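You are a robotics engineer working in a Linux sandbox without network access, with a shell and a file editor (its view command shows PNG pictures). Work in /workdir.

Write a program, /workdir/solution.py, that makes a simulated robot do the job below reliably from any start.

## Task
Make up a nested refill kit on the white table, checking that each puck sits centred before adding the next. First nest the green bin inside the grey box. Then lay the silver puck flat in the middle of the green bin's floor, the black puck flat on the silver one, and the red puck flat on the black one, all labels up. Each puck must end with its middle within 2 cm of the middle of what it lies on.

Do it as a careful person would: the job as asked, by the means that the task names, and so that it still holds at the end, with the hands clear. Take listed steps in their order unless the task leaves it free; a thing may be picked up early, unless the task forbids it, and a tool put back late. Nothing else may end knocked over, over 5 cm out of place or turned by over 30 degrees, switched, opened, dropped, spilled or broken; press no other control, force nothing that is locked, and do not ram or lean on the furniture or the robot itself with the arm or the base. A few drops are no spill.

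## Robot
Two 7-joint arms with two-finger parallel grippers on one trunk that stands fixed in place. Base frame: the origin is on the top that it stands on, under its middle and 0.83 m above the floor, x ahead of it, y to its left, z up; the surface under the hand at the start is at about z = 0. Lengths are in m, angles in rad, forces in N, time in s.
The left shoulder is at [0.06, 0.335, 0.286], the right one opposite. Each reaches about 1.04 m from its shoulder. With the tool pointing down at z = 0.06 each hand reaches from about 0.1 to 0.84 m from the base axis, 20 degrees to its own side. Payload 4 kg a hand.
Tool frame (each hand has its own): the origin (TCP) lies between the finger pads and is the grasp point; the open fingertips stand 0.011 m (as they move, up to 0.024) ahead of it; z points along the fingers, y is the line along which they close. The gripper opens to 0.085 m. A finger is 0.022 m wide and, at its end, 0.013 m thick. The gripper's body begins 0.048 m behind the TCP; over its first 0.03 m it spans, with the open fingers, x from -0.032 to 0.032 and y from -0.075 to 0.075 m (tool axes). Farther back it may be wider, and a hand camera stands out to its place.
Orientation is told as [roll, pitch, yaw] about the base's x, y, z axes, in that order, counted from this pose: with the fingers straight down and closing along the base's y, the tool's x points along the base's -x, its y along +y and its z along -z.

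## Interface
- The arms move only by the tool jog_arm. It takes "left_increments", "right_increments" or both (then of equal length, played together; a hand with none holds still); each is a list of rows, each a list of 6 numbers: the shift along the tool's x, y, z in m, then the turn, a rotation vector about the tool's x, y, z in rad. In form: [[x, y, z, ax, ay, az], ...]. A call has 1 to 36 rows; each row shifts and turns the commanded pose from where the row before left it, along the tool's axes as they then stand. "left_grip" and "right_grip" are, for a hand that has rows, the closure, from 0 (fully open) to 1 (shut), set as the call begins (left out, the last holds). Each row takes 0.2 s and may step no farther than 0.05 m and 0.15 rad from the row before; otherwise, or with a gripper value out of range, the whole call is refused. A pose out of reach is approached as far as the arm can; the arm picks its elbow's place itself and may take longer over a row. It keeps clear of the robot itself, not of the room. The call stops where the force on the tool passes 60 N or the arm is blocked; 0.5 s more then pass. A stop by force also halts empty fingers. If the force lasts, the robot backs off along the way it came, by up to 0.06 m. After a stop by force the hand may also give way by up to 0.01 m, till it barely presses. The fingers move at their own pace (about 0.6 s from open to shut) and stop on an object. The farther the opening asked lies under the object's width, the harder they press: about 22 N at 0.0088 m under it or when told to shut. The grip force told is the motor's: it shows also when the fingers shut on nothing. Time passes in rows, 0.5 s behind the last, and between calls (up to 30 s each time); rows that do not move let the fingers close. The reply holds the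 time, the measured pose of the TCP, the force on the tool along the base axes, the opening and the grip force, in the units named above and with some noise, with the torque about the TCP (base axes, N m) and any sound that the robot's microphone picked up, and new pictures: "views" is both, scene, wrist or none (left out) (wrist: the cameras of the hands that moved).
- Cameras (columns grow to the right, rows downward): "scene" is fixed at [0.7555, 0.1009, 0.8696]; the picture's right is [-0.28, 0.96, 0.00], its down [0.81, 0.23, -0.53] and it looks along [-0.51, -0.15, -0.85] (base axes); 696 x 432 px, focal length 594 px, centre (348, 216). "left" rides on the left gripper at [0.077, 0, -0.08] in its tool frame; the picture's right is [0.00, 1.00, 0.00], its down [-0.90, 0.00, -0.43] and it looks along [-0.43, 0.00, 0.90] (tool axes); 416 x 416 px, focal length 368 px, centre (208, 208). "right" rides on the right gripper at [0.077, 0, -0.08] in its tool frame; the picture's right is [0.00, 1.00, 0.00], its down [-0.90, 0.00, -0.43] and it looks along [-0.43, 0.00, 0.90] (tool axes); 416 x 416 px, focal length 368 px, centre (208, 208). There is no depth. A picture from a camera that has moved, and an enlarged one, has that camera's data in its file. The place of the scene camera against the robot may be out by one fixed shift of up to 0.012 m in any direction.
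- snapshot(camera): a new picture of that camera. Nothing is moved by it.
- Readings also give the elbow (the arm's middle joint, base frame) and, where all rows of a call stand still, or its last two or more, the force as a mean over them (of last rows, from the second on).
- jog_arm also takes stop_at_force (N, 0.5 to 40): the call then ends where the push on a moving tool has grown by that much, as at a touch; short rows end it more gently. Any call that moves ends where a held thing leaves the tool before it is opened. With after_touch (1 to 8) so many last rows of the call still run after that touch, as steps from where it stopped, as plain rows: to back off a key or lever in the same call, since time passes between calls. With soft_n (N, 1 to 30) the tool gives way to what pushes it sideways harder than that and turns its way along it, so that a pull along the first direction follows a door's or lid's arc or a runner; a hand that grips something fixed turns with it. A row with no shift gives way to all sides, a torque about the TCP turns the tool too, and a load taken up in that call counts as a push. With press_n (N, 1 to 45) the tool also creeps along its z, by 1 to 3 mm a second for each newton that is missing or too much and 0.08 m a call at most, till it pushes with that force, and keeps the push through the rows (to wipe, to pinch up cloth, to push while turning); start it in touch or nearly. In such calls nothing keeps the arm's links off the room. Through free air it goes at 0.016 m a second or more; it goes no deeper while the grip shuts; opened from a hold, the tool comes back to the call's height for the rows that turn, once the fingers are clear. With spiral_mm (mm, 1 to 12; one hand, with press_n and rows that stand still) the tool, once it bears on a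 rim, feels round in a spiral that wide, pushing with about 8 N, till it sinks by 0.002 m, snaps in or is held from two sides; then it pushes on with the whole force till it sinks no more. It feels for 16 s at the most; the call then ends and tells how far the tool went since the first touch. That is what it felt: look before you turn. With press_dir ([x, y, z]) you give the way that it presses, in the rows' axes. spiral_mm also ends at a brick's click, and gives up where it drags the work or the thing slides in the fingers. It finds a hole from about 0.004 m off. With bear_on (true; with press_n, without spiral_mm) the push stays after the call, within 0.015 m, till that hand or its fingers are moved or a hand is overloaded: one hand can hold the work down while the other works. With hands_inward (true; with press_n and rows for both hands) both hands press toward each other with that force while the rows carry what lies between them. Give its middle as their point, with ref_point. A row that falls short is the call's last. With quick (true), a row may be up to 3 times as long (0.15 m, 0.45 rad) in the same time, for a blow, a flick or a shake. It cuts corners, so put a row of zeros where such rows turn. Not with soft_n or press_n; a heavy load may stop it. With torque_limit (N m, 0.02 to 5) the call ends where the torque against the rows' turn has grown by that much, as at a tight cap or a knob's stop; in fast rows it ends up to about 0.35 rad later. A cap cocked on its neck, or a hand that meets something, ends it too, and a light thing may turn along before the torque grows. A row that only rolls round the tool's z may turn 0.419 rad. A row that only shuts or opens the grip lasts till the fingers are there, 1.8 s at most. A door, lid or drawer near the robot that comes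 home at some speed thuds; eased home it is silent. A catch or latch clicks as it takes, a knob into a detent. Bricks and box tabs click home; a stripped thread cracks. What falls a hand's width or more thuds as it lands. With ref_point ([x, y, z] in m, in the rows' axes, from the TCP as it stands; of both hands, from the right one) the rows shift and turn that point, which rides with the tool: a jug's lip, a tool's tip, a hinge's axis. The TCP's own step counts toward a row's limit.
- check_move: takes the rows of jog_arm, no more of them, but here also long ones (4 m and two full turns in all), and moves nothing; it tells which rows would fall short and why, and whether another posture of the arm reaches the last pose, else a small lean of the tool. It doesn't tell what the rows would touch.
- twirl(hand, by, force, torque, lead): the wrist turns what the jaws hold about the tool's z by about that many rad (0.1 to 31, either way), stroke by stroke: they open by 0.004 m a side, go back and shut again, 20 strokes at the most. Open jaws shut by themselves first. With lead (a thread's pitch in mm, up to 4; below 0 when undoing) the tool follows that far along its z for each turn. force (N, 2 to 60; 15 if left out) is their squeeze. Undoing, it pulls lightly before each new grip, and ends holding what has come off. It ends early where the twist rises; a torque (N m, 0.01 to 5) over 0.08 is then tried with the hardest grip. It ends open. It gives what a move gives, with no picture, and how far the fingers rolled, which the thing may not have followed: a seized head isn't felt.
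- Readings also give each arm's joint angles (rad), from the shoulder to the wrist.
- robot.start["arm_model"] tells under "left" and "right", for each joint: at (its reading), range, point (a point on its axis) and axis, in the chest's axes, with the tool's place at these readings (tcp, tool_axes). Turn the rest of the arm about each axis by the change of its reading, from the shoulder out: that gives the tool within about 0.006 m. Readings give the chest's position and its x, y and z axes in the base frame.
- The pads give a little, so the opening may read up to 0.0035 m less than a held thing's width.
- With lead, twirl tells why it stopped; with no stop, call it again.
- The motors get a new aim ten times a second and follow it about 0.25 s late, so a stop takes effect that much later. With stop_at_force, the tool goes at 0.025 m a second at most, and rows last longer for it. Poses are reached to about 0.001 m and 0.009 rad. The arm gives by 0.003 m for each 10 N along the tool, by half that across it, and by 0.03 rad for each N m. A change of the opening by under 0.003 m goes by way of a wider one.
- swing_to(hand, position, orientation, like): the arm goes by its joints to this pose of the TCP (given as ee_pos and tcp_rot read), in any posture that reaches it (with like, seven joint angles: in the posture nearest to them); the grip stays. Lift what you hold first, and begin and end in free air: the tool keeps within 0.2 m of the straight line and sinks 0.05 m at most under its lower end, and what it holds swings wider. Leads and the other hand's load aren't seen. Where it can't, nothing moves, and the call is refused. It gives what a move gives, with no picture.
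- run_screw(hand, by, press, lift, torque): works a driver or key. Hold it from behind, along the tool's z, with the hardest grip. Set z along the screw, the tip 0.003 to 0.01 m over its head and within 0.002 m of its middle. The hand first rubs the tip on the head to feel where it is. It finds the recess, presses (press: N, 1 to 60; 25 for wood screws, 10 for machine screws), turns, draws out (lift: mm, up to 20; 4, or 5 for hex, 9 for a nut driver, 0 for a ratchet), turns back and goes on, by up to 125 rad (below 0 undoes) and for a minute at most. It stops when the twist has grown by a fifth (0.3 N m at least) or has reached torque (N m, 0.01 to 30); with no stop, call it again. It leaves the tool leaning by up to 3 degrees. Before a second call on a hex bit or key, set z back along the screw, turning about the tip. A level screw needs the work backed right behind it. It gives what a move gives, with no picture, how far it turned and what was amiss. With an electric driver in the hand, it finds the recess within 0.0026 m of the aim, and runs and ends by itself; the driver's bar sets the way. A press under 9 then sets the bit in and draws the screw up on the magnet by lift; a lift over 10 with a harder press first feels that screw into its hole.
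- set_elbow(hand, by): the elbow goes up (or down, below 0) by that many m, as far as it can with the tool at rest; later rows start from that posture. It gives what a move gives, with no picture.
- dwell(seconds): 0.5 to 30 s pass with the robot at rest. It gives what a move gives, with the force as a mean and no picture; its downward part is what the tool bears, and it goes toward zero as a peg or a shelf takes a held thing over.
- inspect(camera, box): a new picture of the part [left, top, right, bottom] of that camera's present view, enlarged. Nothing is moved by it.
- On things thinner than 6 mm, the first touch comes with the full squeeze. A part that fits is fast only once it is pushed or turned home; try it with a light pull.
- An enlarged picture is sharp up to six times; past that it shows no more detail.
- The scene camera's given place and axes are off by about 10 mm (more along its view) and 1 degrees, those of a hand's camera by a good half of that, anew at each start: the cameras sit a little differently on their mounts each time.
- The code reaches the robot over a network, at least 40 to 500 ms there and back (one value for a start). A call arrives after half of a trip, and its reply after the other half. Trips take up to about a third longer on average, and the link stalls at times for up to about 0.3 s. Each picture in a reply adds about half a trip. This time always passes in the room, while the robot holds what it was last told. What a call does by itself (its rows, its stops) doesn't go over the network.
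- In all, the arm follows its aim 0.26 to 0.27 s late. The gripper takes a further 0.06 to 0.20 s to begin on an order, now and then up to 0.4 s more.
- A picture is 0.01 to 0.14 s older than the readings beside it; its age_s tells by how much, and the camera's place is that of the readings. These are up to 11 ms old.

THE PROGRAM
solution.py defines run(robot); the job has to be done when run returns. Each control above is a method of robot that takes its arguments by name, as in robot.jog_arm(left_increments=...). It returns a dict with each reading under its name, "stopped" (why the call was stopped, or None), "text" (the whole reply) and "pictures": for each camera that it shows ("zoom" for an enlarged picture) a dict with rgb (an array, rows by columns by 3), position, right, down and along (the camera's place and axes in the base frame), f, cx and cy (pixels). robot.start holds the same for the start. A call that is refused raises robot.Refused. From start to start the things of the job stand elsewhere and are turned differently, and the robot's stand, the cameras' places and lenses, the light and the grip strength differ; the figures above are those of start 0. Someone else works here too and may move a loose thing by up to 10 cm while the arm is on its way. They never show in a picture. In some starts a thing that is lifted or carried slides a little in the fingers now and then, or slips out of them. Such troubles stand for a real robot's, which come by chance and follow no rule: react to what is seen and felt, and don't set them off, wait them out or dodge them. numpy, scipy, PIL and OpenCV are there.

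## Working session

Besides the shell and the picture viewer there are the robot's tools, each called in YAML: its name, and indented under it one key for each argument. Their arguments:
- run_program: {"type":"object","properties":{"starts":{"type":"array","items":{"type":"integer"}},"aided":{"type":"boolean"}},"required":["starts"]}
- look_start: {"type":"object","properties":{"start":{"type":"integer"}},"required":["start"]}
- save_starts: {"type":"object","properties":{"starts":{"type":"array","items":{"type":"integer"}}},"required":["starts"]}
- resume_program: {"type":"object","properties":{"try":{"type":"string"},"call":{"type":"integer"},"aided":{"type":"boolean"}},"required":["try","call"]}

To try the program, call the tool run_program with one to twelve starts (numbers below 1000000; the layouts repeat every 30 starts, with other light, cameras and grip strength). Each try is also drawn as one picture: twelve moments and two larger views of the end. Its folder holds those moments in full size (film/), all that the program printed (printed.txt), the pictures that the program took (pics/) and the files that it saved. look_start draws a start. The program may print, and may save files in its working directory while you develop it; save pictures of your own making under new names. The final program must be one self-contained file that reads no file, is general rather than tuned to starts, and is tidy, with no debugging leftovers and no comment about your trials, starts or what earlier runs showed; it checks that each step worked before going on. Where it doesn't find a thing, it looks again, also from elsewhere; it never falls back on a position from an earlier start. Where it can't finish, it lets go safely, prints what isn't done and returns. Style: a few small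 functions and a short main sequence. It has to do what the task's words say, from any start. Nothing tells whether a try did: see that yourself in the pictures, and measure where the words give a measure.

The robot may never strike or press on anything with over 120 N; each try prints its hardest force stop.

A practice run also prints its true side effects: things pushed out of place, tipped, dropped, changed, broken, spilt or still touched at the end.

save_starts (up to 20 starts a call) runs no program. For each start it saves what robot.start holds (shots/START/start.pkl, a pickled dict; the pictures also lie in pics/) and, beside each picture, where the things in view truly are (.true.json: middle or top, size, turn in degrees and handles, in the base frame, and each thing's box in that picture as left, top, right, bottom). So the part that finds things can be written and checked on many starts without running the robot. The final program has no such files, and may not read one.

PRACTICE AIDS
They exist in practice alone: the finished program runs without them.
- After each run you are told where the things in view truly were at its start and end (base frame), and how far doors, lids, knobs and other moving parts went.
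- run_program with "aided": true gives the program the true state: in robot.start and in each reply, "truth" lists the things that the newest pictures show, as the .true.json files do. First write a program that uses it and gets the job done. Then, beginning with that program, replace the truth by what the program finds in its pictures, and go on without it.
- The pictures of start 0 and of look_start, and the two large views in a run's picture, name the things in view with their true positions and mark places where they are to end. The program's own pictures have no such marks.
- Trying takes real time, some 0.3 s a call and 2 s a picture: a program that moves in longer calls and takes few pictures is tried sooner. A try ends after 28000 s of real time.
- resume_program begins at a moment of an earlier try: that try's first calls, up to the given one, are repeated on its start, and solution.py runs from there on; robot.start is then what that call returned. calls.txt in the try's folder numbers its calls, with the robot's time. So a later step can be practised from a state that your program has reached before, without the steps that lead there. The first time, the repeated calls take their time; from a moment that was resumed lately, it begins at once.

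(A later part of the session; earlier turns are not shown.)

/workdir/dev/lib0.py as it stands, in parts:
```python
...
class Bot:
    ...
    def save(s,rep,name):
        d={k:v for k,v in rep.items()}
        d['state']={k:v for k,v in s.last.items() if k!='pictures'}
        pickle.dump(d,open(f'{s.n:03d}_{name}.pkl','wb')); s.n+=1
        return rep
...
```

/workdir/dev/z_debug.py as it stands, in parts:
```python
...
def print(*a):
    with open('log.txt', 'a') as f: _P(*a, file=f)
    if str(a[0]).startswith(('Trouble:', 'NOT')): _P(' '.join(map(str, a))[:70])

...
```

run_program:
  starts: [180,181,182,183,184,185,186,187,188,189,190,191]

```text
start 180: the program ran to its end; ended at 279 s after 87 calls; force stops 0; side effects: none; picture: runs/027_start180/film.png
truly, at the start (base frame, m): parts bin middle [0.308, 0.269, 0.036], turned -94.0 degrees; spare box top [0.211, 0.036, 0.004], turned -111.0 degrees; puck middle [0.543, -0.114, 0.01], turned 23.0 degrees; first green parts bin top [0.309, 0.27, 0.003], turned -94.0 degrees; puck middle [0.131, -0.155, 0.01], turned -118.0 degrees; puck middle [0.307, -0.393, 0.01], turned 77.0 degrees; cross screwdriver middle [0.46, -0.167, 0.015], turned -84.0 degrees; clipboard middle [0.56, 0.183, 0.009], turned 0.0 degrees; ring binder middle [0.5, 0.45, 0.159], turned -90.0 degrees; parts box middle [0.211, 0.036, 0.03], turned -111.0 degrees; hex key set middle [0.5, -0.45, 0.014], turned -100.0 degrees
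truly, at the end (base frame, m): parts bin middle [0.203, 0.038, 0.04], turned 158.0 degrees; spare box top [0.211, 0.036, 0.004], turned -111.0 degrees; puck middle [0.212, 0.031, 0.017], turned 62.0 degrees; first green parts bin top [0.204, 0.038, 0.007], turned 158.0 degrees; puck middle [0.217, 0.034, 0.036], turned -104.0 degrees; puck middle [0.215, 0.029, 0.054], turned 31.0 degrees; spray bottle trigger middle [0.42, -0.633, 0.225], turned to -0.0 degrees (shut 0.0, open 20.0); ring binder middle [0.5, 0.45, 0.159], turned -90.0 degrees
truly, parts that move: spray bottle trigger turns from 0 (shut) to 20 (open) degrees: -0 at the start, -0 to -0 on the way, -0 at the end
The bin sits on the box, 7 mm off its middle.
The silver sits on the bin, 9 mm off its middle.
The black sits on the silver, 2 mm off its middle.
The red sits on the black, 2 mm off its middle.

start 181: the program ran to its end; ended at 541 s after 200 calls; force stops 0; side effects: none; picture: runs/027_start181/film.png
truly, at the start (base frame, m): parts bin middle [0.286, 0.316, 0.036], turned 31.0 degrees; spare box top [0.213, -0.001, 0.004], turned 163.0 degrees; puck middle [0.375, -0.238, 0.01], turned -23.0 degrees; puck middle [0.308, -0.264, 0.01], turned 179.0 degrees; cross screwdriver middle [0.445, -0.25, 0.015], turned -84.0 degrees; ring binder middle [0.55, 0.4, 0.159], turned -90.0 degrees; clipboard middle [0.545, 0.1, 0.009], turned 0.0 degrees; parts box middle [0.213, -0.001, 0.03], turned 163.0 degrees; hex key set middle [0.55, -0.5, 0.014], turned -100.0 degrees
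truly, at the end (base frame, m): parts bin middle [0.212, 0.0, 0.04], turned -14.0 degrees; spare box top [0.211, 0.0, 0.004], turned 163.0 degrees; puck middle [0.204, 0.001, 0.017], turned -93.0 degrees; first green parts bin top [0.211, 0.0, 0.007], turned -14.0 degrees; puck middle [0.206, 0.002, 0.036], turned 140.0 degrees; puck middle [0.206, 0.0, 0.054], turned 117.0 degrees
Trouble: the bin is not in the fingers
Trouble: stopped in row 17 (left hand): the held thing left the tool; the commanded pose is now the measured one
Trouble: the left hand could not line up
Trouble: the bin is not where it was
The bin sits on the box, 1 mm off its middle.
The silver sits on the bin, 8 mm off its middle.
The black sits on the silver, 1 mm off its middle.
The red sits on the black, 1 mm off its middle.

start 182: the program ran to its end; ended at 281 s after 88 calls; force stops 0; side effects: none; picture: runs/027_start182/film.png
truly, at the start (base frame, m): parts bin middle [0.302, 0.422, 0.036], turned -178.0 degrees; spare box top [0.224, -0.111, 0.004], turned 80.0 degrees; puck middle [0.443, -0.068, 0.01], turned -18.0 degrees; puck middle [0.153, 0.016, 0.01], turned 72.0 degrees; puck middle [0.302, -0.266, 0.01], turned 125.0 degrees; ring binder middle [0.55, 0.5, 0.159], turned -90.0 degrees; parts box middle [0.224, -0.111, 0.03], turned 80.0 degrees; clipboard middle [0.61, 0.149, 0.009], turned 0.0 degrees; cross screwdriver middle [0.51, -0.201, 0.015], turned -84.0 degrees
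truly, at the end (base frame, m): parts bin middle [0.219, -0.108, 0.04], turned 168.0 degrees; spare box top [0.224, -0.111, 0.004], turned 80.0 degrees; puck middle [0.229, -0.112, 0.017], turned -17.0 degrees; first green parts bin top [0.22, -0.109, 0.007], turned 168.0 degrees; puck middle [0.23, -0.114, 0.036], turned 48.0 degrees; puck middle [0.23, -0.113, 0.054], turned -138.0 degrees; spray bottle trigger middle [0.47, -0.583, 0.225], turned to -0.0 degrees (shut 0.0, open 20.0)
truly, parts that move: spray bottle trigger turns from 0 (shut) to 20 (open) degrees: -0 at the start, -0 to -0 on the way, -0 at the end
The bin sits on the box, 2 mm off its middle.
The silver sits on the bin, 3 mm off its middle.
The black sits on the silver, 3 mm off its middle.
The red sits on the black, 1 mm off its middle.

start 183: the program ran to its end; ended at 331 s after 99 calls; force stops 0; side effects: none; picture: runs/027_start183/film.png
truly, at the start (base frame, m): parts bin middle [0.38, 0.382, 0.036], turned -6.0 degrees; spare box top [0.268, 0.126, 0.004], turned -72.0 degrees; puck middle [0.261, -0.024, 0.01], turned 15.0 degrees; first green parts bin top [0.379, 0.382, 0.003], turned -6.0 degrees; puck middle [0.119, -0.042, 0.01], turned 127.0 degrees; puck middle [0.147, -0.205, 0.01], turned 165.0 degrees; ring binder middle [0.55, 0.5, 0.159], turned -90.0 degrees; parts box middle [0.268, 0.126, 0.03], turned -72.0 degrees; cross screwdriver middle [0.51, -0.076, 0.015], turned -84.0 degrees; clipboard middle [0.61, 0.274, 0.009], turned 0.0 degrees
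truly, at the end (base frame, m): parts bin middle [0.27, 0.128, 0.04], turned 17.0 degrees; spare box top [0.268, 0.126, 0.004], turned -72.0 degrees; puck middle [0.262, 0.125, 0.017], turned 8.0 degrees; first green parts bin top [0.27, 0.128, 0.007], turned 17.0 degrees; puck middle [0.261, 0.123, 0.036], turned 108.0 degrees; puck middle [0.26, 0.125, 0.054], turned 49.0 degrees; spray bottle trigger middle [0.47, -0.583, 0.225], turned to -0.0 degrees (shut 0.0, open 20.0)
truly, parts that move: spray bottle trigger turns from 0 (shut) to 20 (open) degrees: -0 at the start, -0 to -0 on the way, -0 at the end
Trouble: the bin is not in the fingers
The bin sits on the box, 1 mm off its middle.
The silver sits on the bin, 8 mm off its middle.
The black sits on the silver, 2 mm off its middle.
The red sits on the black, 2 mm off its middle.

start 184: the program ran to its end; ended at 300 s after 93 calls; force stops 0; side effects: none; picture: runs/027_start184/film.png
truly, at the start (base frame, m): parts bin middle [0.307, 0.276, 0.036], turned 59.0 degrees; spare box top [0.182, 0.089, 0.004], turned -99.0 degrees; puck middle [0.341, -0.134, 0.01], turned -4.0 degrees; first green parts bin top [0.306, 0.276, 0.003], turned 59.0 degrees; puck middle [0.119, -0.055, 0.01], turned 139.0 degrees; puck middle [0.289, -0.303, 0.01], turned 63.0 degrees; ring binder middle [0.5, 0.45, 0.159], turned -90.0 degrees; cross screwdriver middle [0.46, -0.135, 0.015], turned -84.0 degrees; clipboard middle [0.56, 0.215, 0.009], turned 0.0 degrees; hex key set middle [0.5, -0.45, 0.014], turned -100.0 degrees; parts box middle [0.182, 0.089, 0.03], turned -99.0 degrees
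truly, at the end (base frame, m): parts bin middle [0.181, 0.09, 0.04], turned -10.0 degrees; spare box top [0.182, 0.089, 0.004], turned -99.0 degrees; puck middle [0.172, 0.093, 0.017], turned -87.0 degrees; first green parts bin top [0.181, 0.09, 0.007], turned -10.0 degrees; puck middle [0.171, 0.093, 0.036], turned 94.0 degrees; puck middle [0.169, 0.093, 0.054], turned -79.0 degrees; spray bottle trigger middle [0.42, -0.633, 0.225], turned to -0.0 degrees (shut 0.0, open 20.0); ring binder middle [0.5, 0.45, 0.159], turned -90.0 degrees
truly, parts that move: spray bottle trigger turns from 0 (shut) to 20 (open) degrees: -0 at the start, -0 to -0 on the way, -0 at the end
The bin sits on the box, 1 mm off its middle.
The silver sits on the bin, 11 mm off its middle.
The black sits on the silver, 1 mm off its middle.
The red sits on the black, 2 mm off its middle.

start 185: the program ran to its end; ended at 315 s after 85 calls; force stops 0; side effects: none; picture: runs/027_start185/film.png
truly, at the start (base frame, m): parts bin middle [0.232, 0.393, 0.036], turned -74.0 degrees; spare box top [0.223, -0.015, 0.004], turned -84.0 degrees; puck middle [0.378, -0.062, 0.01], turned -171.0 degrees; first green parts bin top [0.231, 0.394, 0.003], turned -74.0 degrees; puck middle [0.074, -0.112, 0.01], turned 45.0 degrees; puck middle [0.204, -0.233, 0.01], turned -2.0 degrees; ring binder middle [0.55, 0.4, 0.159], turned -90.0 degrees; cross screwdriver middle [0.51, -0.303, 0.015], turned -84.0 degrees; clipboard middle [0.61, 0.047, 0.009], turned 0.0 degrees; parts box middle [0.223, -0.015, 0.03], turned -84.0 degrees
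truly, at the end (base frame, m): parts bin middle [0.231, -0.01, 0.04], turned 5.0 degrees; spare box top [0.223, -0.015, 0.004], turned -84.0 degrees; puck middle [0.223, -0.017, 0.017], turned -70.0 degrees; first green parts bin top [0.23, -0.01, 0.007], turned 5.0 degrees; puck middle [0.226, -0.016, 0.036], turned -179.0 degrees; puck middle [0.225, -0.011, 0.054], turned 2.0 degrees
The bin sits on the box, 4 mm off its middle.
The silver sits on the bin, 4 mm off its middle.
The black sits on the silver, 3 mm off its middle.
The red sits on the black, 4 mm off its middle.

start 186: the program ran to its end; ended at 248 s after 83 calls; force stops 0; side effects: none; picture: runs/027_start186/film.png
truly, at the start (base frame, m): parts bin middle [0.237, 0.277, 0.036], turned 116.0 degrees; spare box top [0.284, 0.009, 0.004], turned -4.0 degrees; puck middle [0.446, -0.106, 0.01], turned -146.0 degrees; first green parts bin top [0.238, 0.277, 0.003], turned 116.0 degrees; puck middle [0.119, -0.066, 0.01], turned 3.0 degrees; puck middle [0.41, -0.202, 0.01], turned -123.0 degrees; ring binder middle [0.55, 0.45, 0.159], turned -90.0 degrees; clipboard middle [0.61, 0.092, 0.009], turned 0.0 degrees; parts box middle [0.284, 0.009, 0.03], turned -4.0 degrees; cross screwdriver middle [0.51, -0.258, 0.015], turned -84.0 degrees
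truly, at the end (base frame, m): parts bin middle [0.284, 0.009, 0.04], turned 85.0 degrees; puck middle [0.281, -0.001, 0.036], turned -32.0 degrees; puck middle [0.284, -0.002, 0.054], turned -97.0 degrees
truly, parts that move: spray bottle trigger turns from 0 (shut) to 20 (open) degrees: -0 at the start, -0 to -0 on the way, -0 at the end
The bin sits on the box, 0 mm off its middle.
The silver sits on the bin, 11 mm off its middle.
The black sits on the silver, 3 mm off its middle.
The red sits on the black, 3 mm off its middle.

start 187: the program ran to its end; ended at 268 s after 88 calls; force stops 0; side effects: none; picture: runs/027_start187/film.png
truly, at the start (base frame, m): parts bin middle [0.248, 0.129, 0.036], turned 114.0 degrees; spare box top [0.332, -0.074, 0.004], turned -92.0 degrees; puck middle [0.331, -0.267, 0.01], turned 18.0 degrees; first green parts bin top [0.248, 0.128, 0.003], turned 114.0 degrees; puck middle [0.105, -0.044, 0.01], turned -34.0 degrees; puck middle [0.271, -0.292, 0.01], turned -98.0 degrees; spray bottle trigger middle [0.42, -0.633, 0.225], turned to -0.0 degrees (shut 0.0, open 20.0); cross screwdriver middle [0.46, -0.273, 0.015], turned -84.0 degrees; hex key set middle [0.5, -0.45, 0.014], turned -100.0 degrees; spray bottle middle [0.42, -0.67, 0.135], turned -90.0 degrees; clipboard middle [0.56, 0.077, 0.009], turned 0.0 degrees; parts box middle [0.332, -0.074, 0.03], turned -92.0 degrees
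truly, at the end (base frame, m): parts bin middle [0.326, -0.073, 0.04], turned 0.0 degrees; spare box top [0.332, -0.074, 0.004], turned -92.0 degrees; puck middle [0.316, -0.081, 0.017], turned 90.0 degrees; first green parts bin top [0.325, -0.073, 0.007], turned 0.0 degrees; puck middle [0.313, -0.08, 0.036], turned 51.0 degrees; puck middle [0.312, -0.081, 0.054], turned -27.0 degrees; spray bottle trigger middle [0.42, -0.633, 0.225], turned to -0.0 degrees (shut 0.0, open 20.0); ring binder middle [0.5, 0.45, 0.159], turned -90.0 degrees
truly, parts that move: spray bottle trigger turns from 0 (shut) to 20 (open) degrees: -0 at the start, -0 to -0 on the way, -0 at the end
The bin sits on the box, 15 mm off its middle.
The silver sits on the bin, 11 mm off its middle.
The black sits on the silver, 2 mm off its middle.
The red sits on the black, 2 mm off its middle.

start 188: the program ran to its end; ended at 302 s after 93 calls; force stops 0; side effects: none; picture: runs/027_start188/film.png
truly, at the start (base frame, m): parts bin middle [0.187, 0.314, 0.036], turned -93.0 degrees; spare box top [0.218, 0.019, 0.004], turned -23.0 degrees; puck middle [0.209, -0.239, 0.01], turned 91.0 degrees; puck middle [0.093, -0.173, 0.01], turned 127.0 degrees; puck middle [0.188, -0.308, 0.01], turned -6.0 degrees; clipboard middle [0.462, 0.2, 0.009], turned 0.0 degrees; hex key set middle [0.55, -0.4, 0.014], turned -100.0 degrees; cross screwdriver middle [0.362, -0.15, 0.015], turned -84.0 degrees; parts box middle [0.218, 0.019, 0.03], turned -23.0 degrees
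truly, at the end (base frame, m): parts bin middle [0.218, 0.014, 0.04], turned -113.0 degrees; puck middle [0.219, 0.02, 0.017], turned 37.0 degrees; puck middle [0.221, 0.021, 0.036], turned 121.0 degrees; puck middle [0.221, 0.021, 0.054], turned -48.0 degrees; spray bottle trigger middle [0.47, -0.583, 0.225], turned to -0.0 degrees (shut 0.0, open 20.0)
truly, parts that move: spray bottle trigger turns from 0 (shut) to 20 (open) degrees: -0 at the start, -0 to -0 on the way, -0 at the end
The bin sits on the box, 9 mm off its middle.
The silver sits on the bin, 7 mm off its middle.
The black sits on the silver, 1 mm off its middle.
The red sits on the black, 0 mm off its middle.

start 189: the program ran to its end; ended at 285 s after 88 calls; force stops 0; side effects: none; picture: runs/027_start189/film.png
truly, at the start (base frame, m): parts bin middle [0.258, 0.294, 0.036], turned 9.0 degrees; spare box top [0.343, 0.113, 0.004], turned -78.0 degrees; puck middle [0.428, -0.155, 0.01], turned -161.0 degrees; first green parts bin top [0.257, 0.294, 0.003], turned 9.0 degrees; puck middle [0.13, -0.026, 0.01], turned 129.0 degrees; puck middle [0.201, -0.337, 0.01], turned 103.0 degrees; ring binder middle [0.55, 0.4, 0.159], turned -90.0 degrees; parts box middle [0.343, 0.113, 0.03], turned -78.0 degrees; cross screwdriver middle [0.51, -0.152, 0.015], turned -84.0 degrees; clipboard middle [0.61, 0.198, 0.009], turned 0.0 degrees
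truly, at the end (base frame, m): parts bin middle [0.348, 0.114, 0.04], turned 12.0 degrees; spare box top [0.343, 0.113, 0.004], turned -78.0 degrees; puck middle [0.339, 0.11, 0.017], turned -161.0 degrees; first green parts bin top [0.347, 0.114, 0.007], turned 12.0 degrees; puck middle [0.335, 0.113, 0.036], turned -115.0 degrees; puck middle [0.335, 0.115, 0.054], turned 6.0 degrees
The bin sits on the box, 4 mm off its middle.
The silver sits on the bin, 8 mm off its middle.
The black sits on the silver, 4 mm off its middle.
The red sits on the black, 1 mm off its middle.

start 190: the program ran to its end; ended at 263 s after 86 calls; force stops 0; side effects: none; picture: runs/027_start190/film.png
truly, at the start (base frame, m): parts bin middle [0.104, 0.176, 0.036], turned -18.0 degrees; spare box top [0.383, -0.014, 0.004], turned -9.0 degrees; puck middle [0.591, -0.119, 0.01], turned 38.0 degrees; puck middle [0.142, 0.017, 0.01], turned 111.0 degrees; puck middle [0.374, -0.404, 0.01], turned -121.0 degrees; cross screwdriver middle [0.51, -0.214, 0.015], turned -84.0 degrees; ring binder middle [0.55, 0.4, 0.159], turned -90.0 degrees; parts box middle [0.383, -0.014, 0.03], turned -9.0 degrees; clipboard middle [0.61, 0.136, 0.009], turned 0.0 degrees; hex key set middle [0.55, -0.5, 0.014], turned -100.0 degrees
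truly, at the end (base frame, m): parts bin middle [0.381, -0.012, 0.04], turned -101.0 degrees; puck middle [0.385, -0.006, 0.054], turned -114.0 degrees
The bin sits on the box, 4 mm off its middle.
The silver sits on the bin, 6 mm off its middle.
The black sits on the silver, 1 mm off its middle.
The red sits on the black, 2 mm off its middle.

start 191: the program ran to its end; ended at 404 s after 108 calls; force stops 0; side effects: none; picture: runs/027_start191/film.png
truly, at the start (base frame, m): parts bin middle [0.282, 0.713, 0.036], turned 3.0 degrees; spare box top [0.229, 0.521, 0.004], turned -72.0 degrees; puck middle [0.49, 0.319, 0.01], turned 70.0 degrees; first green parts bin top [0.281, 0.713, 0.003], turned 3.0 degrees; puck middle [0.027, 0.445, 0.01], turned -125.0 degrees; puck middle [0.043, 0.224, 0.01], turned 153.0 degrees; hex key set middle [0.55, 0.0, 0.014], turned -100.0 degrees; cross screwdriver middle [0.412, 0.25, 0.015], turned -84.0 degrees; spray bottle middle [0.47, -0.22, 0.135], turned -90.0 degrees; parts box middle [0.229, 0.521, 0.03], turned -72.0 degrees
truly, at the end (base frame, m): parts bin middle [0.233, 0.523, 0.04], turned 18.0 degrees; spare box top [0.229, 0.521, 0.004], turned -72.0 degrees; puck middle [0.226, 0.516, 0.017], turned 159.0 degrees; first green parts bin top [0.233, 0.523, 0.007], turned 18.0 degrees; puck middle [0.229, 0.517, 0.036], turned -107.0 degrees; puck middle [0.227, 0.519, 0.054], turned 3.0 degrees; parts box middle [0.229, 0.521, 0.03], turned -72.0 degrees; spray bottle middle [0.47, -0.22, 0.135], turned -90.0 degrees; sponge middle [0.28, -0.23, 0.016]
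truly, parts that move: spray bottle trigger turns from 0 (shut) to 20 (open) degrees: -0 at the start, -0 to -0 on the way, -0 at the end
The bin sits on the box, 6 mm off its middle.
The silver sits on the bin, 5 mm off its middle.
The black sits on the silver, 3 mm off its middle.
The red sits on the black, 3 mm off its middle.
```

```bash
cd /workdir; ls runs | tail -20; ls runs/027_start186 runs/027_start186/film; wc -l solution.py; md5sum solution.py
```

```text
020_start177
020_start178
020_start179
022_start173
023_start170
024_start170
025_start170
026_start170
027_start180
027_start181
027_start182
027_start183
027_start184
027_start185
027_start186
027_start187
027_start188
027_start189
027_start190
027_start191
runs/027_start186:
calls.txt
film
film.png
pics
printed.txt
solution.py

runs/027_start186/film:
00_0s.png
01_15s.png
02_42s.png
03_78s.png
04_91s.png
05_102s.png
06_114s.png
07_135s.png
08_156s.png
09_190s.png
10_223s.png
11_248s.png
1396 solution.py
c3f81da897daeeef6e06e80edb8b653b  solution.py
```

View /workdir/runs/027_start186/film.png

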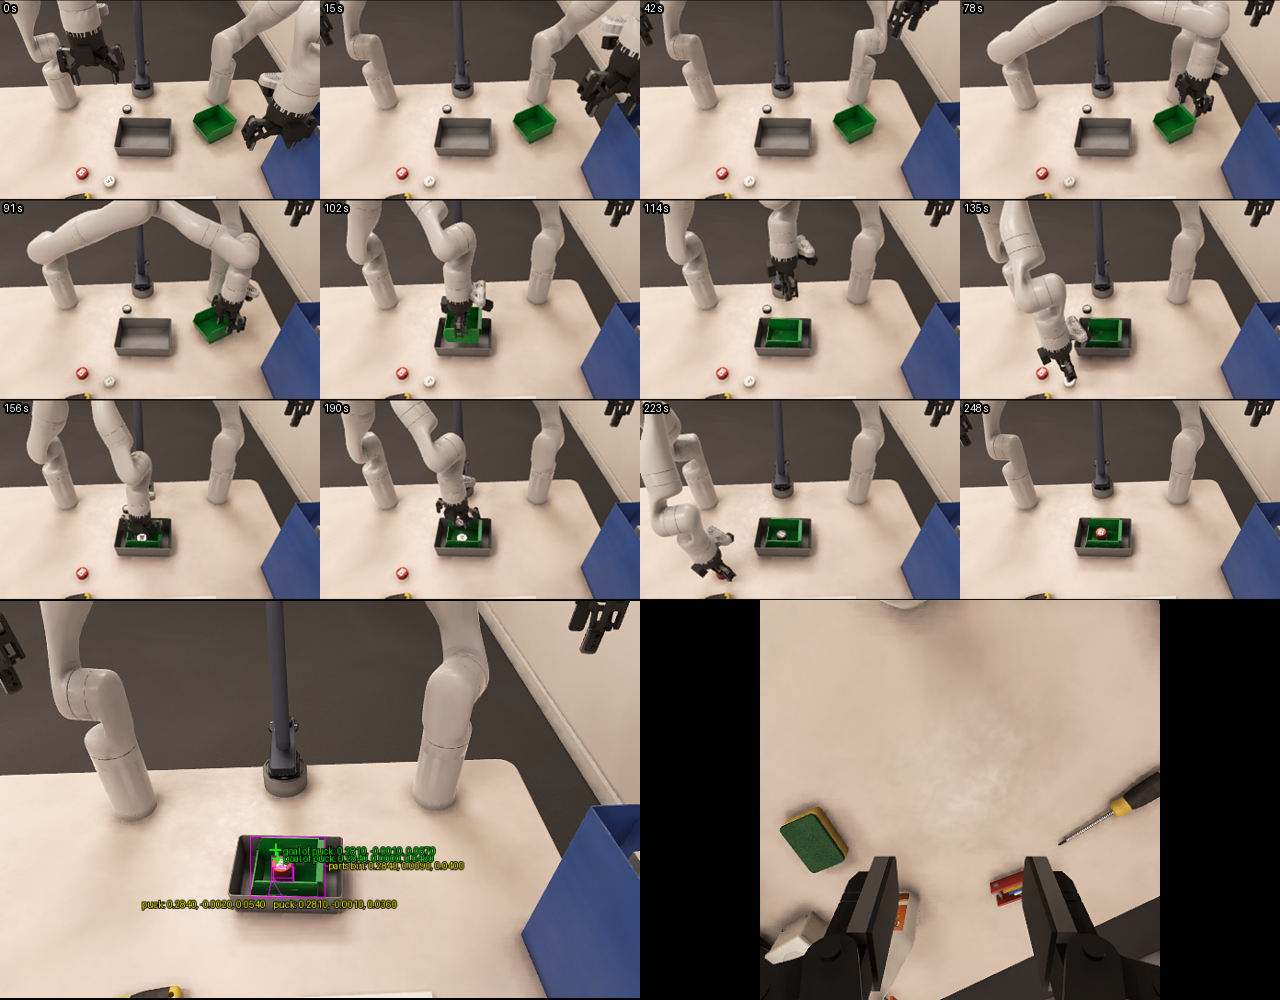

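```bash
cd /workdir; for s in 186 190 181 183; do echo == $s; cat runs/027_start$s/printed.txt; ls runs/027_start$s/pics | tail -4; done
```

```text
== 186
The bin sits on the box, 0 mm off its middle.
The silver sits on the bin, 11 mm off its middle.
The black sits on the silver, 3 mm off its middle.
The red sits on the black, 3 mm off its middle.
099_right.json
099_right.png
104_right.json
104_right.png
== 190
The bin sits on the box, 4 mm off its middle.
The silver sits on the bin, 6 mm off its middle.
The black sits on the silver, 1 mm off its middle.
The red sits on the black, 2 mm off its middle.
104_right.json
104_right.png
109_right.json
109_right.png
== 181
Trouble: the bin is not in the fingers
Trouble: stopped in row 17 (left hand): the held thing left the tool; the commanded pose is now the measured one
Trouble: the left hand could not line up
Trouble: the bin is not where it was
The bin sits on the box, 1 mm off its middle.
The silver sits on the bin, 8 mm off its middle.
The black sits on the silver, 1 mm off its middle.
The red sits on the black, 1 mm off its middle.
232_left.json
232_left.png
236_left.json
236_left.png
== 183
Trouble: the bin is not in the fingers
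The bin sits on the box, 1 mm off its middle.
The silver sits on the bin, 8 mm off its middle.
The black sits on the silver, 2 mm off its middle.
The red sits on the black, 2 mm off its middle.
116_left.json
116_left.png
120_left.json
120_left.png
```

View /workdir/runs/027_start190/film.png

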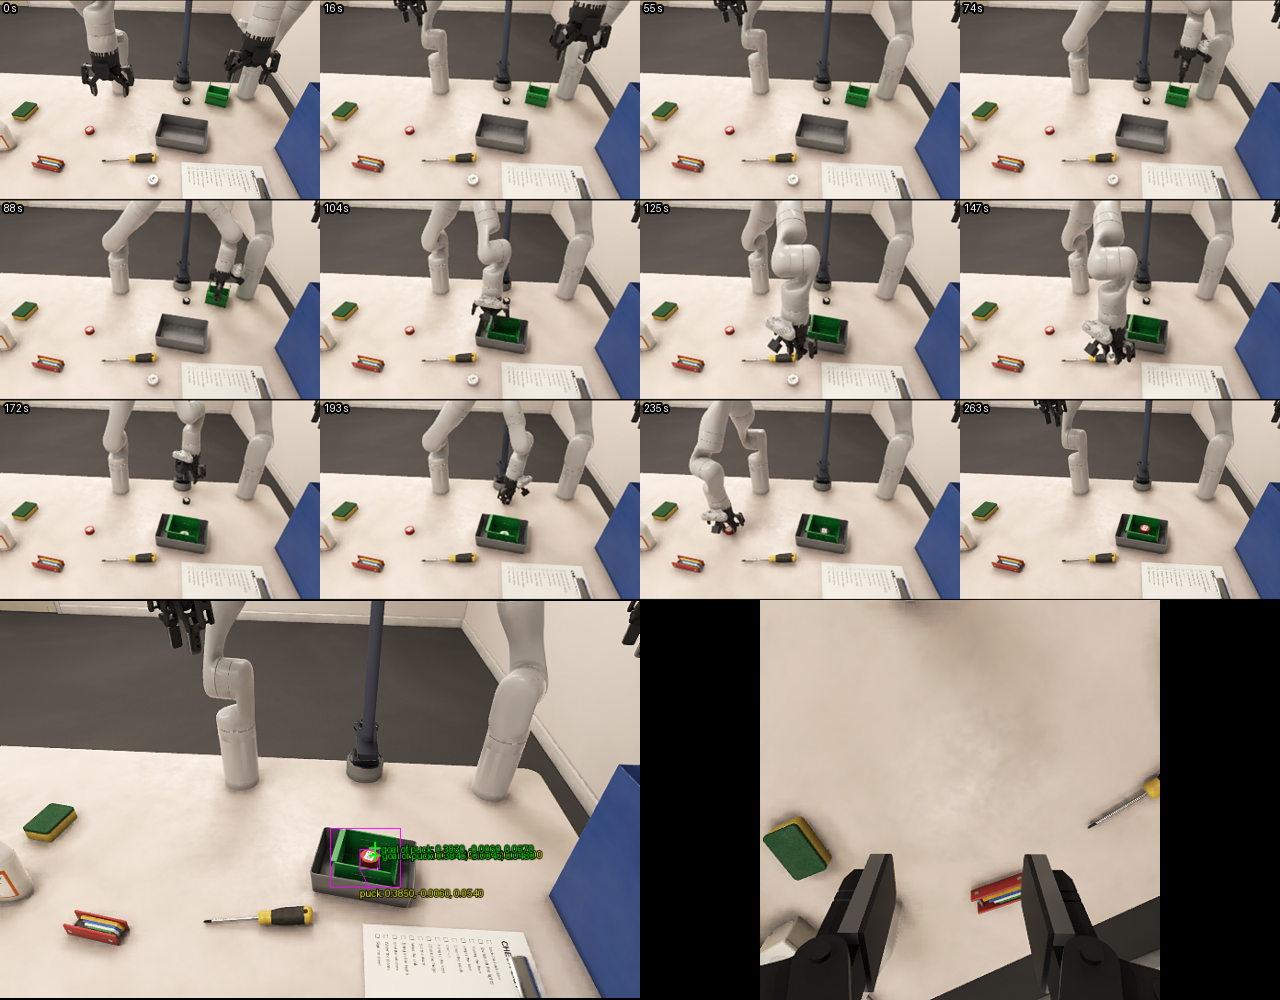

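View /workdir/runs/027_start181/film.png

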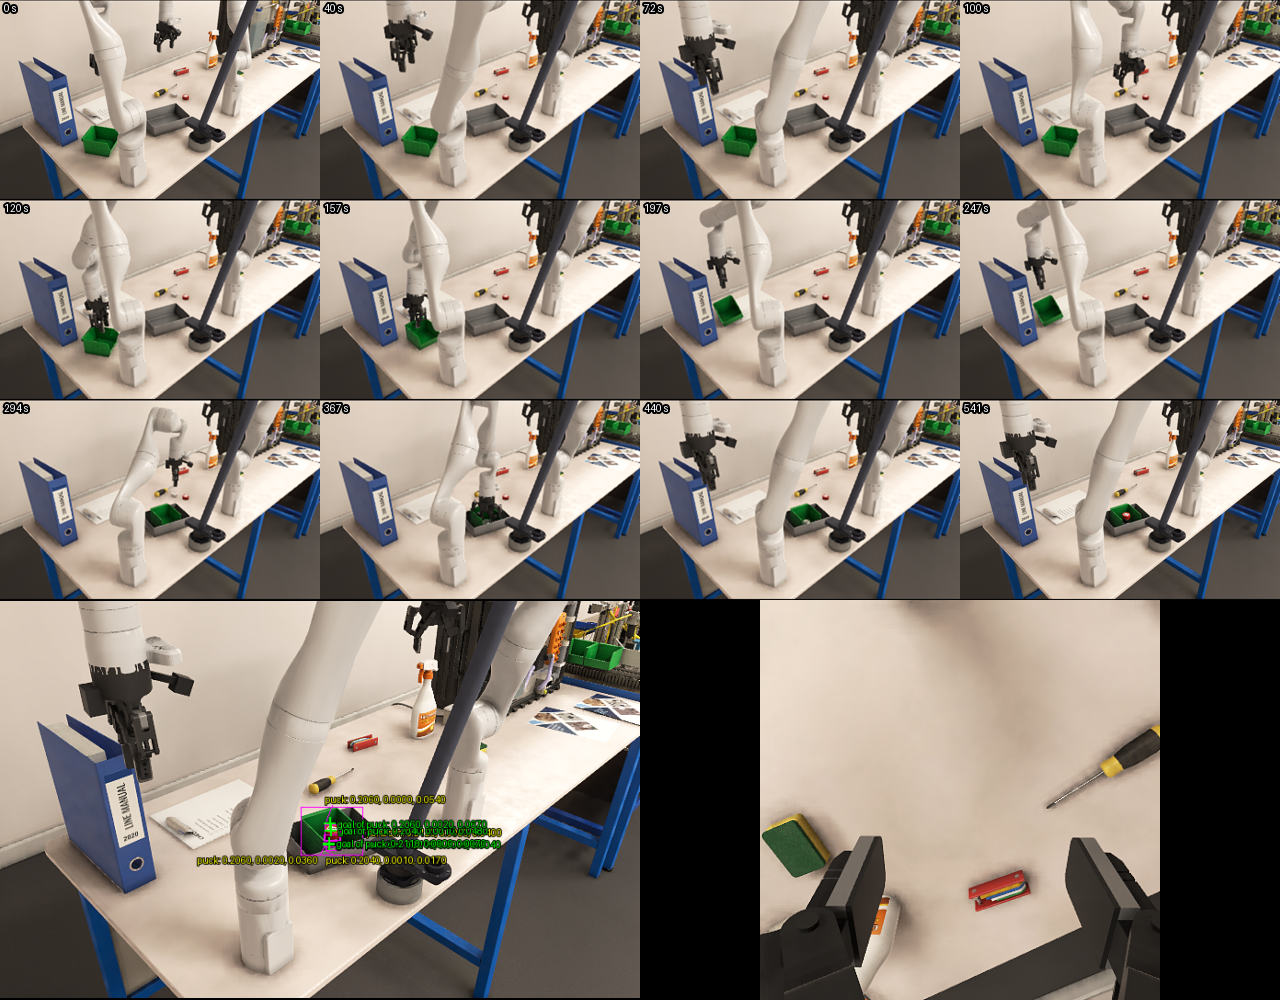

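```bash
cd /workdir; python3 -c "
from PIL import Image
import glob
fs=sorted(glob.glob('runs/027_start181/pics/*.png'))
print(len(fs), [f.split('/')[-1] for f in fs])
a=[Image.open(f).convert('RGB').resize((416,416)) for f in fs[-2:]]
a.append(Image.open('runs/027_start181/film/06_197s.png').convert('RGB').resize((666,416)))
im=Image.new('RGB',(416*2+666,416))
x=0
for i in a: im.paste(i,(x,0)); x+=i.width
im.save('dev/chk181.png')
"; sed -n 1,400p runs/027_start181/calls.txt | cut -c1-150 | sed -n 40,130p
```

```text
70 ['000_left.png', '000_right.png', '000_scene.png', '005_right.png', '008_right.png', '011_left.png', '014_left.png', '017_left.png', '020_left.png', '023_left.png', '026_left.png', '029_left.png', '032_left.png', '034_left.png', '038_left.png', '041_left.png', '044_left.png', '056_left.png', '059_left.png', '062_left.png', '065_left.png', '074_left.png', '078_left.png', '080_left.png', '084_left.png', '087_left.png', '090_left.png', '092_left.png', '094_left.png', '097_left.png', '099_left.png', '101_left.png', '104_left.png', '106_left.png', '111_left.png', '113_left.png', '115_left.png', '120_left.png', '125_left.png', '128_left.png', '130_left.png', '133_left.png', '136_left.png', '141_left.png', '149_left.png', '153_left.png', '156_left.png', '160_left.png', '165_left.png', '167_left.png', '172_left.png', '174_left.png', '178_left.png', '180_left.png', '182_left.png', '185_left.png', '187_left.png', '190_left.png', '194_right.png', '197_right.png', '203_left.png', '206_left.png', '211_left.png', '213_left.png', '218_left.png', '220_left.png', '223_left.png', '230_left.png', '232_left.png', '236_left.png']
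40 134.7 s snapshot
41 143.9 s jog_arm
42 144.0 s snapshot
43 149.1 s jog_arm
44 150.1 s jog_arm
45 150.2 s snapshot
46 156.6 s jog_arm
47 156.8 s snapshot
48 160.6 s jog_arm
49 162.4 s jog_arm
50 166.9 s jog_arm
51 168.6 s dwell
52 169.4 s jog_arm
53 170.7 s jog_arm
54 174.0 s jog_arm
55 174.2 s snapshot
56 181.2 s jog_arm
57 183.0 s swing_to
58 183.1 s snapshot
59 189.6 s jog_arm
60 189.7 s snapshot
61 196.9 s jog_arm
62 198.2 s set_elbow
63 198.3 s snapshot
64 203.0 s jog_arm
65 204.0 s jog_arm
66 204.2 s snapshot
67 207.8 s jog_arm
68 207.9 s snapshot
69 212.7 s jog_arm
70 212.9 s snapshot
71 216.6 s jog_arm
72 216.7 s snapshot
73 221.4 s jog_arm
74 221.6 s snapshot
75 225.0 s jog_arm
76 225.1 s snapshot
77 229.9 s jog_arm
78 230.0 s snapshot
79 233.5 s jog_arm
80 233.6 s snapshot
81 238.3 s jog_arm
82 238.4 s snapshot
83 242.9 s dwell
84 244.0 s jog_arm
85 246.6 s jog_arm
86 246.7 s snapshot
87 250.8 s jog_arm
88 251.0 s snapshot
89 256.0 s jog_arm
90 256.1 s snapshot
91 259.6 s jog_arm
92 261.2 s jog_arm
93 264.9 s jog_arm
94 265.1 s snapshot
95 266.8 s jog_arm
96 270.7 s jog_arm
97 271.8 s jog_arm
98 273.2 s jog_arm
99 273.4 s snapshot
100 277.1 s jog_arm
101 277.2 s snapshot
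102 284.8 s jog_arm
103 285.0 s snapshot
104 288.7 s jog_arm
105 290.7 s jog_arm
106 290.8 s snapshot
107 294.1 s jog_arm
108 294.2 s snapshot
109 298.3 s jog_arm
110 300.0 s jog_arm
111 302.1 s jog_arm
112 305.9 s jog_arm
113 306.1 s snapshot
114 309.6 s dwell
115 310.4 s jog_arm
116 314.1 s jog_arm
117 319.8 s jog_arm
118 321.0 s jog_arm
119 322.5 s jog_arm
120 322.6 s snapshot
121 324.3 s jog_arm
122 327.4 s jog_arm
123 327.5 s snapshot
124 338.8 s jog_arm
125 340.0 s set_elbow
126 340.1 s snapshot
127 344.7 s jog_arm
128 345.7 s jog_arm
129 345.9 s snapshot
130 349.9 s jog_arm
```

View /workdir/dev/chk181.png

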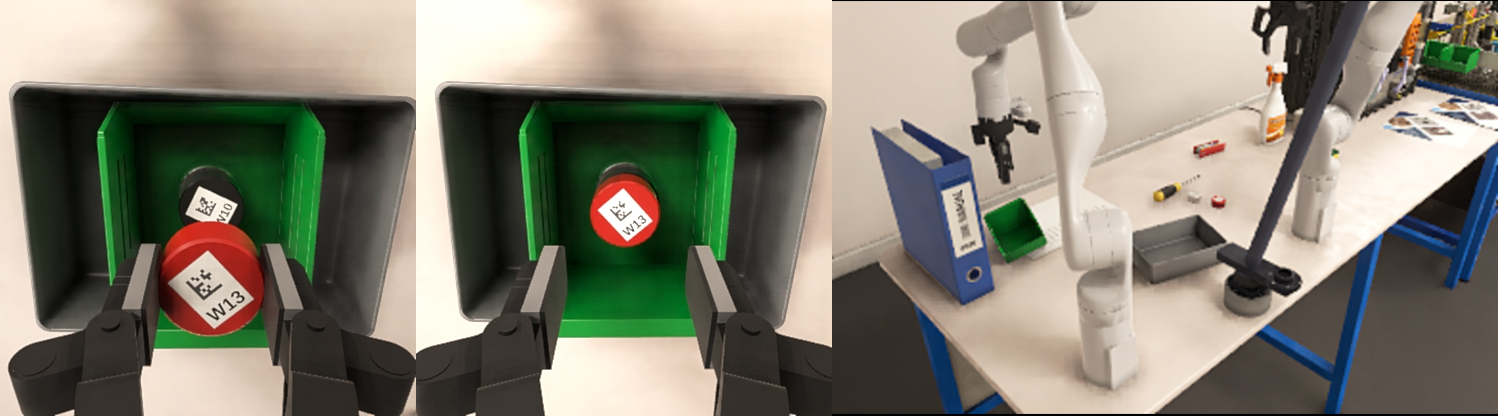

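```bash
cd /workdir; python3 -c "
from PIL import Image, ImageDraw
import glob
names=['032','034','038','041','044','056','059','062','065','074','078','080','084','087','090','092','094','097','099','101','104','106','111','113']
im=Image.new('RGB',(6*260,4*260))
for k,n in enumerate(names):
    a=Image.open(f'runs/027_start181/pics/{n}_left.png').convert('RGB').resize((260,260))
    ImageDraw.Draw(a).text((4,4),n,fill=(255,0,0))
    im.paste(a,((k%6)*260,(k//6)*260))
im.save('dev/chk181b.png')
"; head -45 runs/027_start181/calls.txt | tr '\n' ';'
```

```text
1 1.7 s jog_arm;2 3.3 s jog_arm;3 7.1 s swing_to;4 7.2 s snapshot;5 16.2 s swing_to;6 16.3 s snapshot;7 25.0 s swing_to;8 25.1 s snapshot;9 40.1 s swing_to;10 40.3 s snapshot;11 55.2 s swing_to;12 55.3 s snapshot;13 65.7 s swing_to;14 65.9 s snapshot;15 71.7 s swing_to;16 71.8 s snapshot;17 77.7 s swing_to;18 77.8 s snapshot;19 85.5 s swing_to;20 85.6 s snapshot;21 94.9 s swing_to;22 95.0 s snapshot;23 99.9 s jog_arm;24 100.0 s snapshot;25 108.0 s jog_arm;26 108.1 s snapshot;27 112.8 s jog_arm;28 113.7 s jog_arm;29 113.8 s snapshot;30 119.8 s jog_arm;31 119.9 s snapshot;32 123.2 s jog_arm;33 124.8 s jog_arm;34 126.4 s dwell;35 127.2 s jog_arm;36 128.1 s jog_arm;37 129.4 s jog_arm;38 130.2 s jog_arm;39 134.5 s jog_arm;40 134.7 s snapshot;41 143.9 s jog_arm;42 144.0 s snapshot;43 149.1 s jog_arm;44 150.1 s jog_arm;45 150.2 s snapshot;
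```

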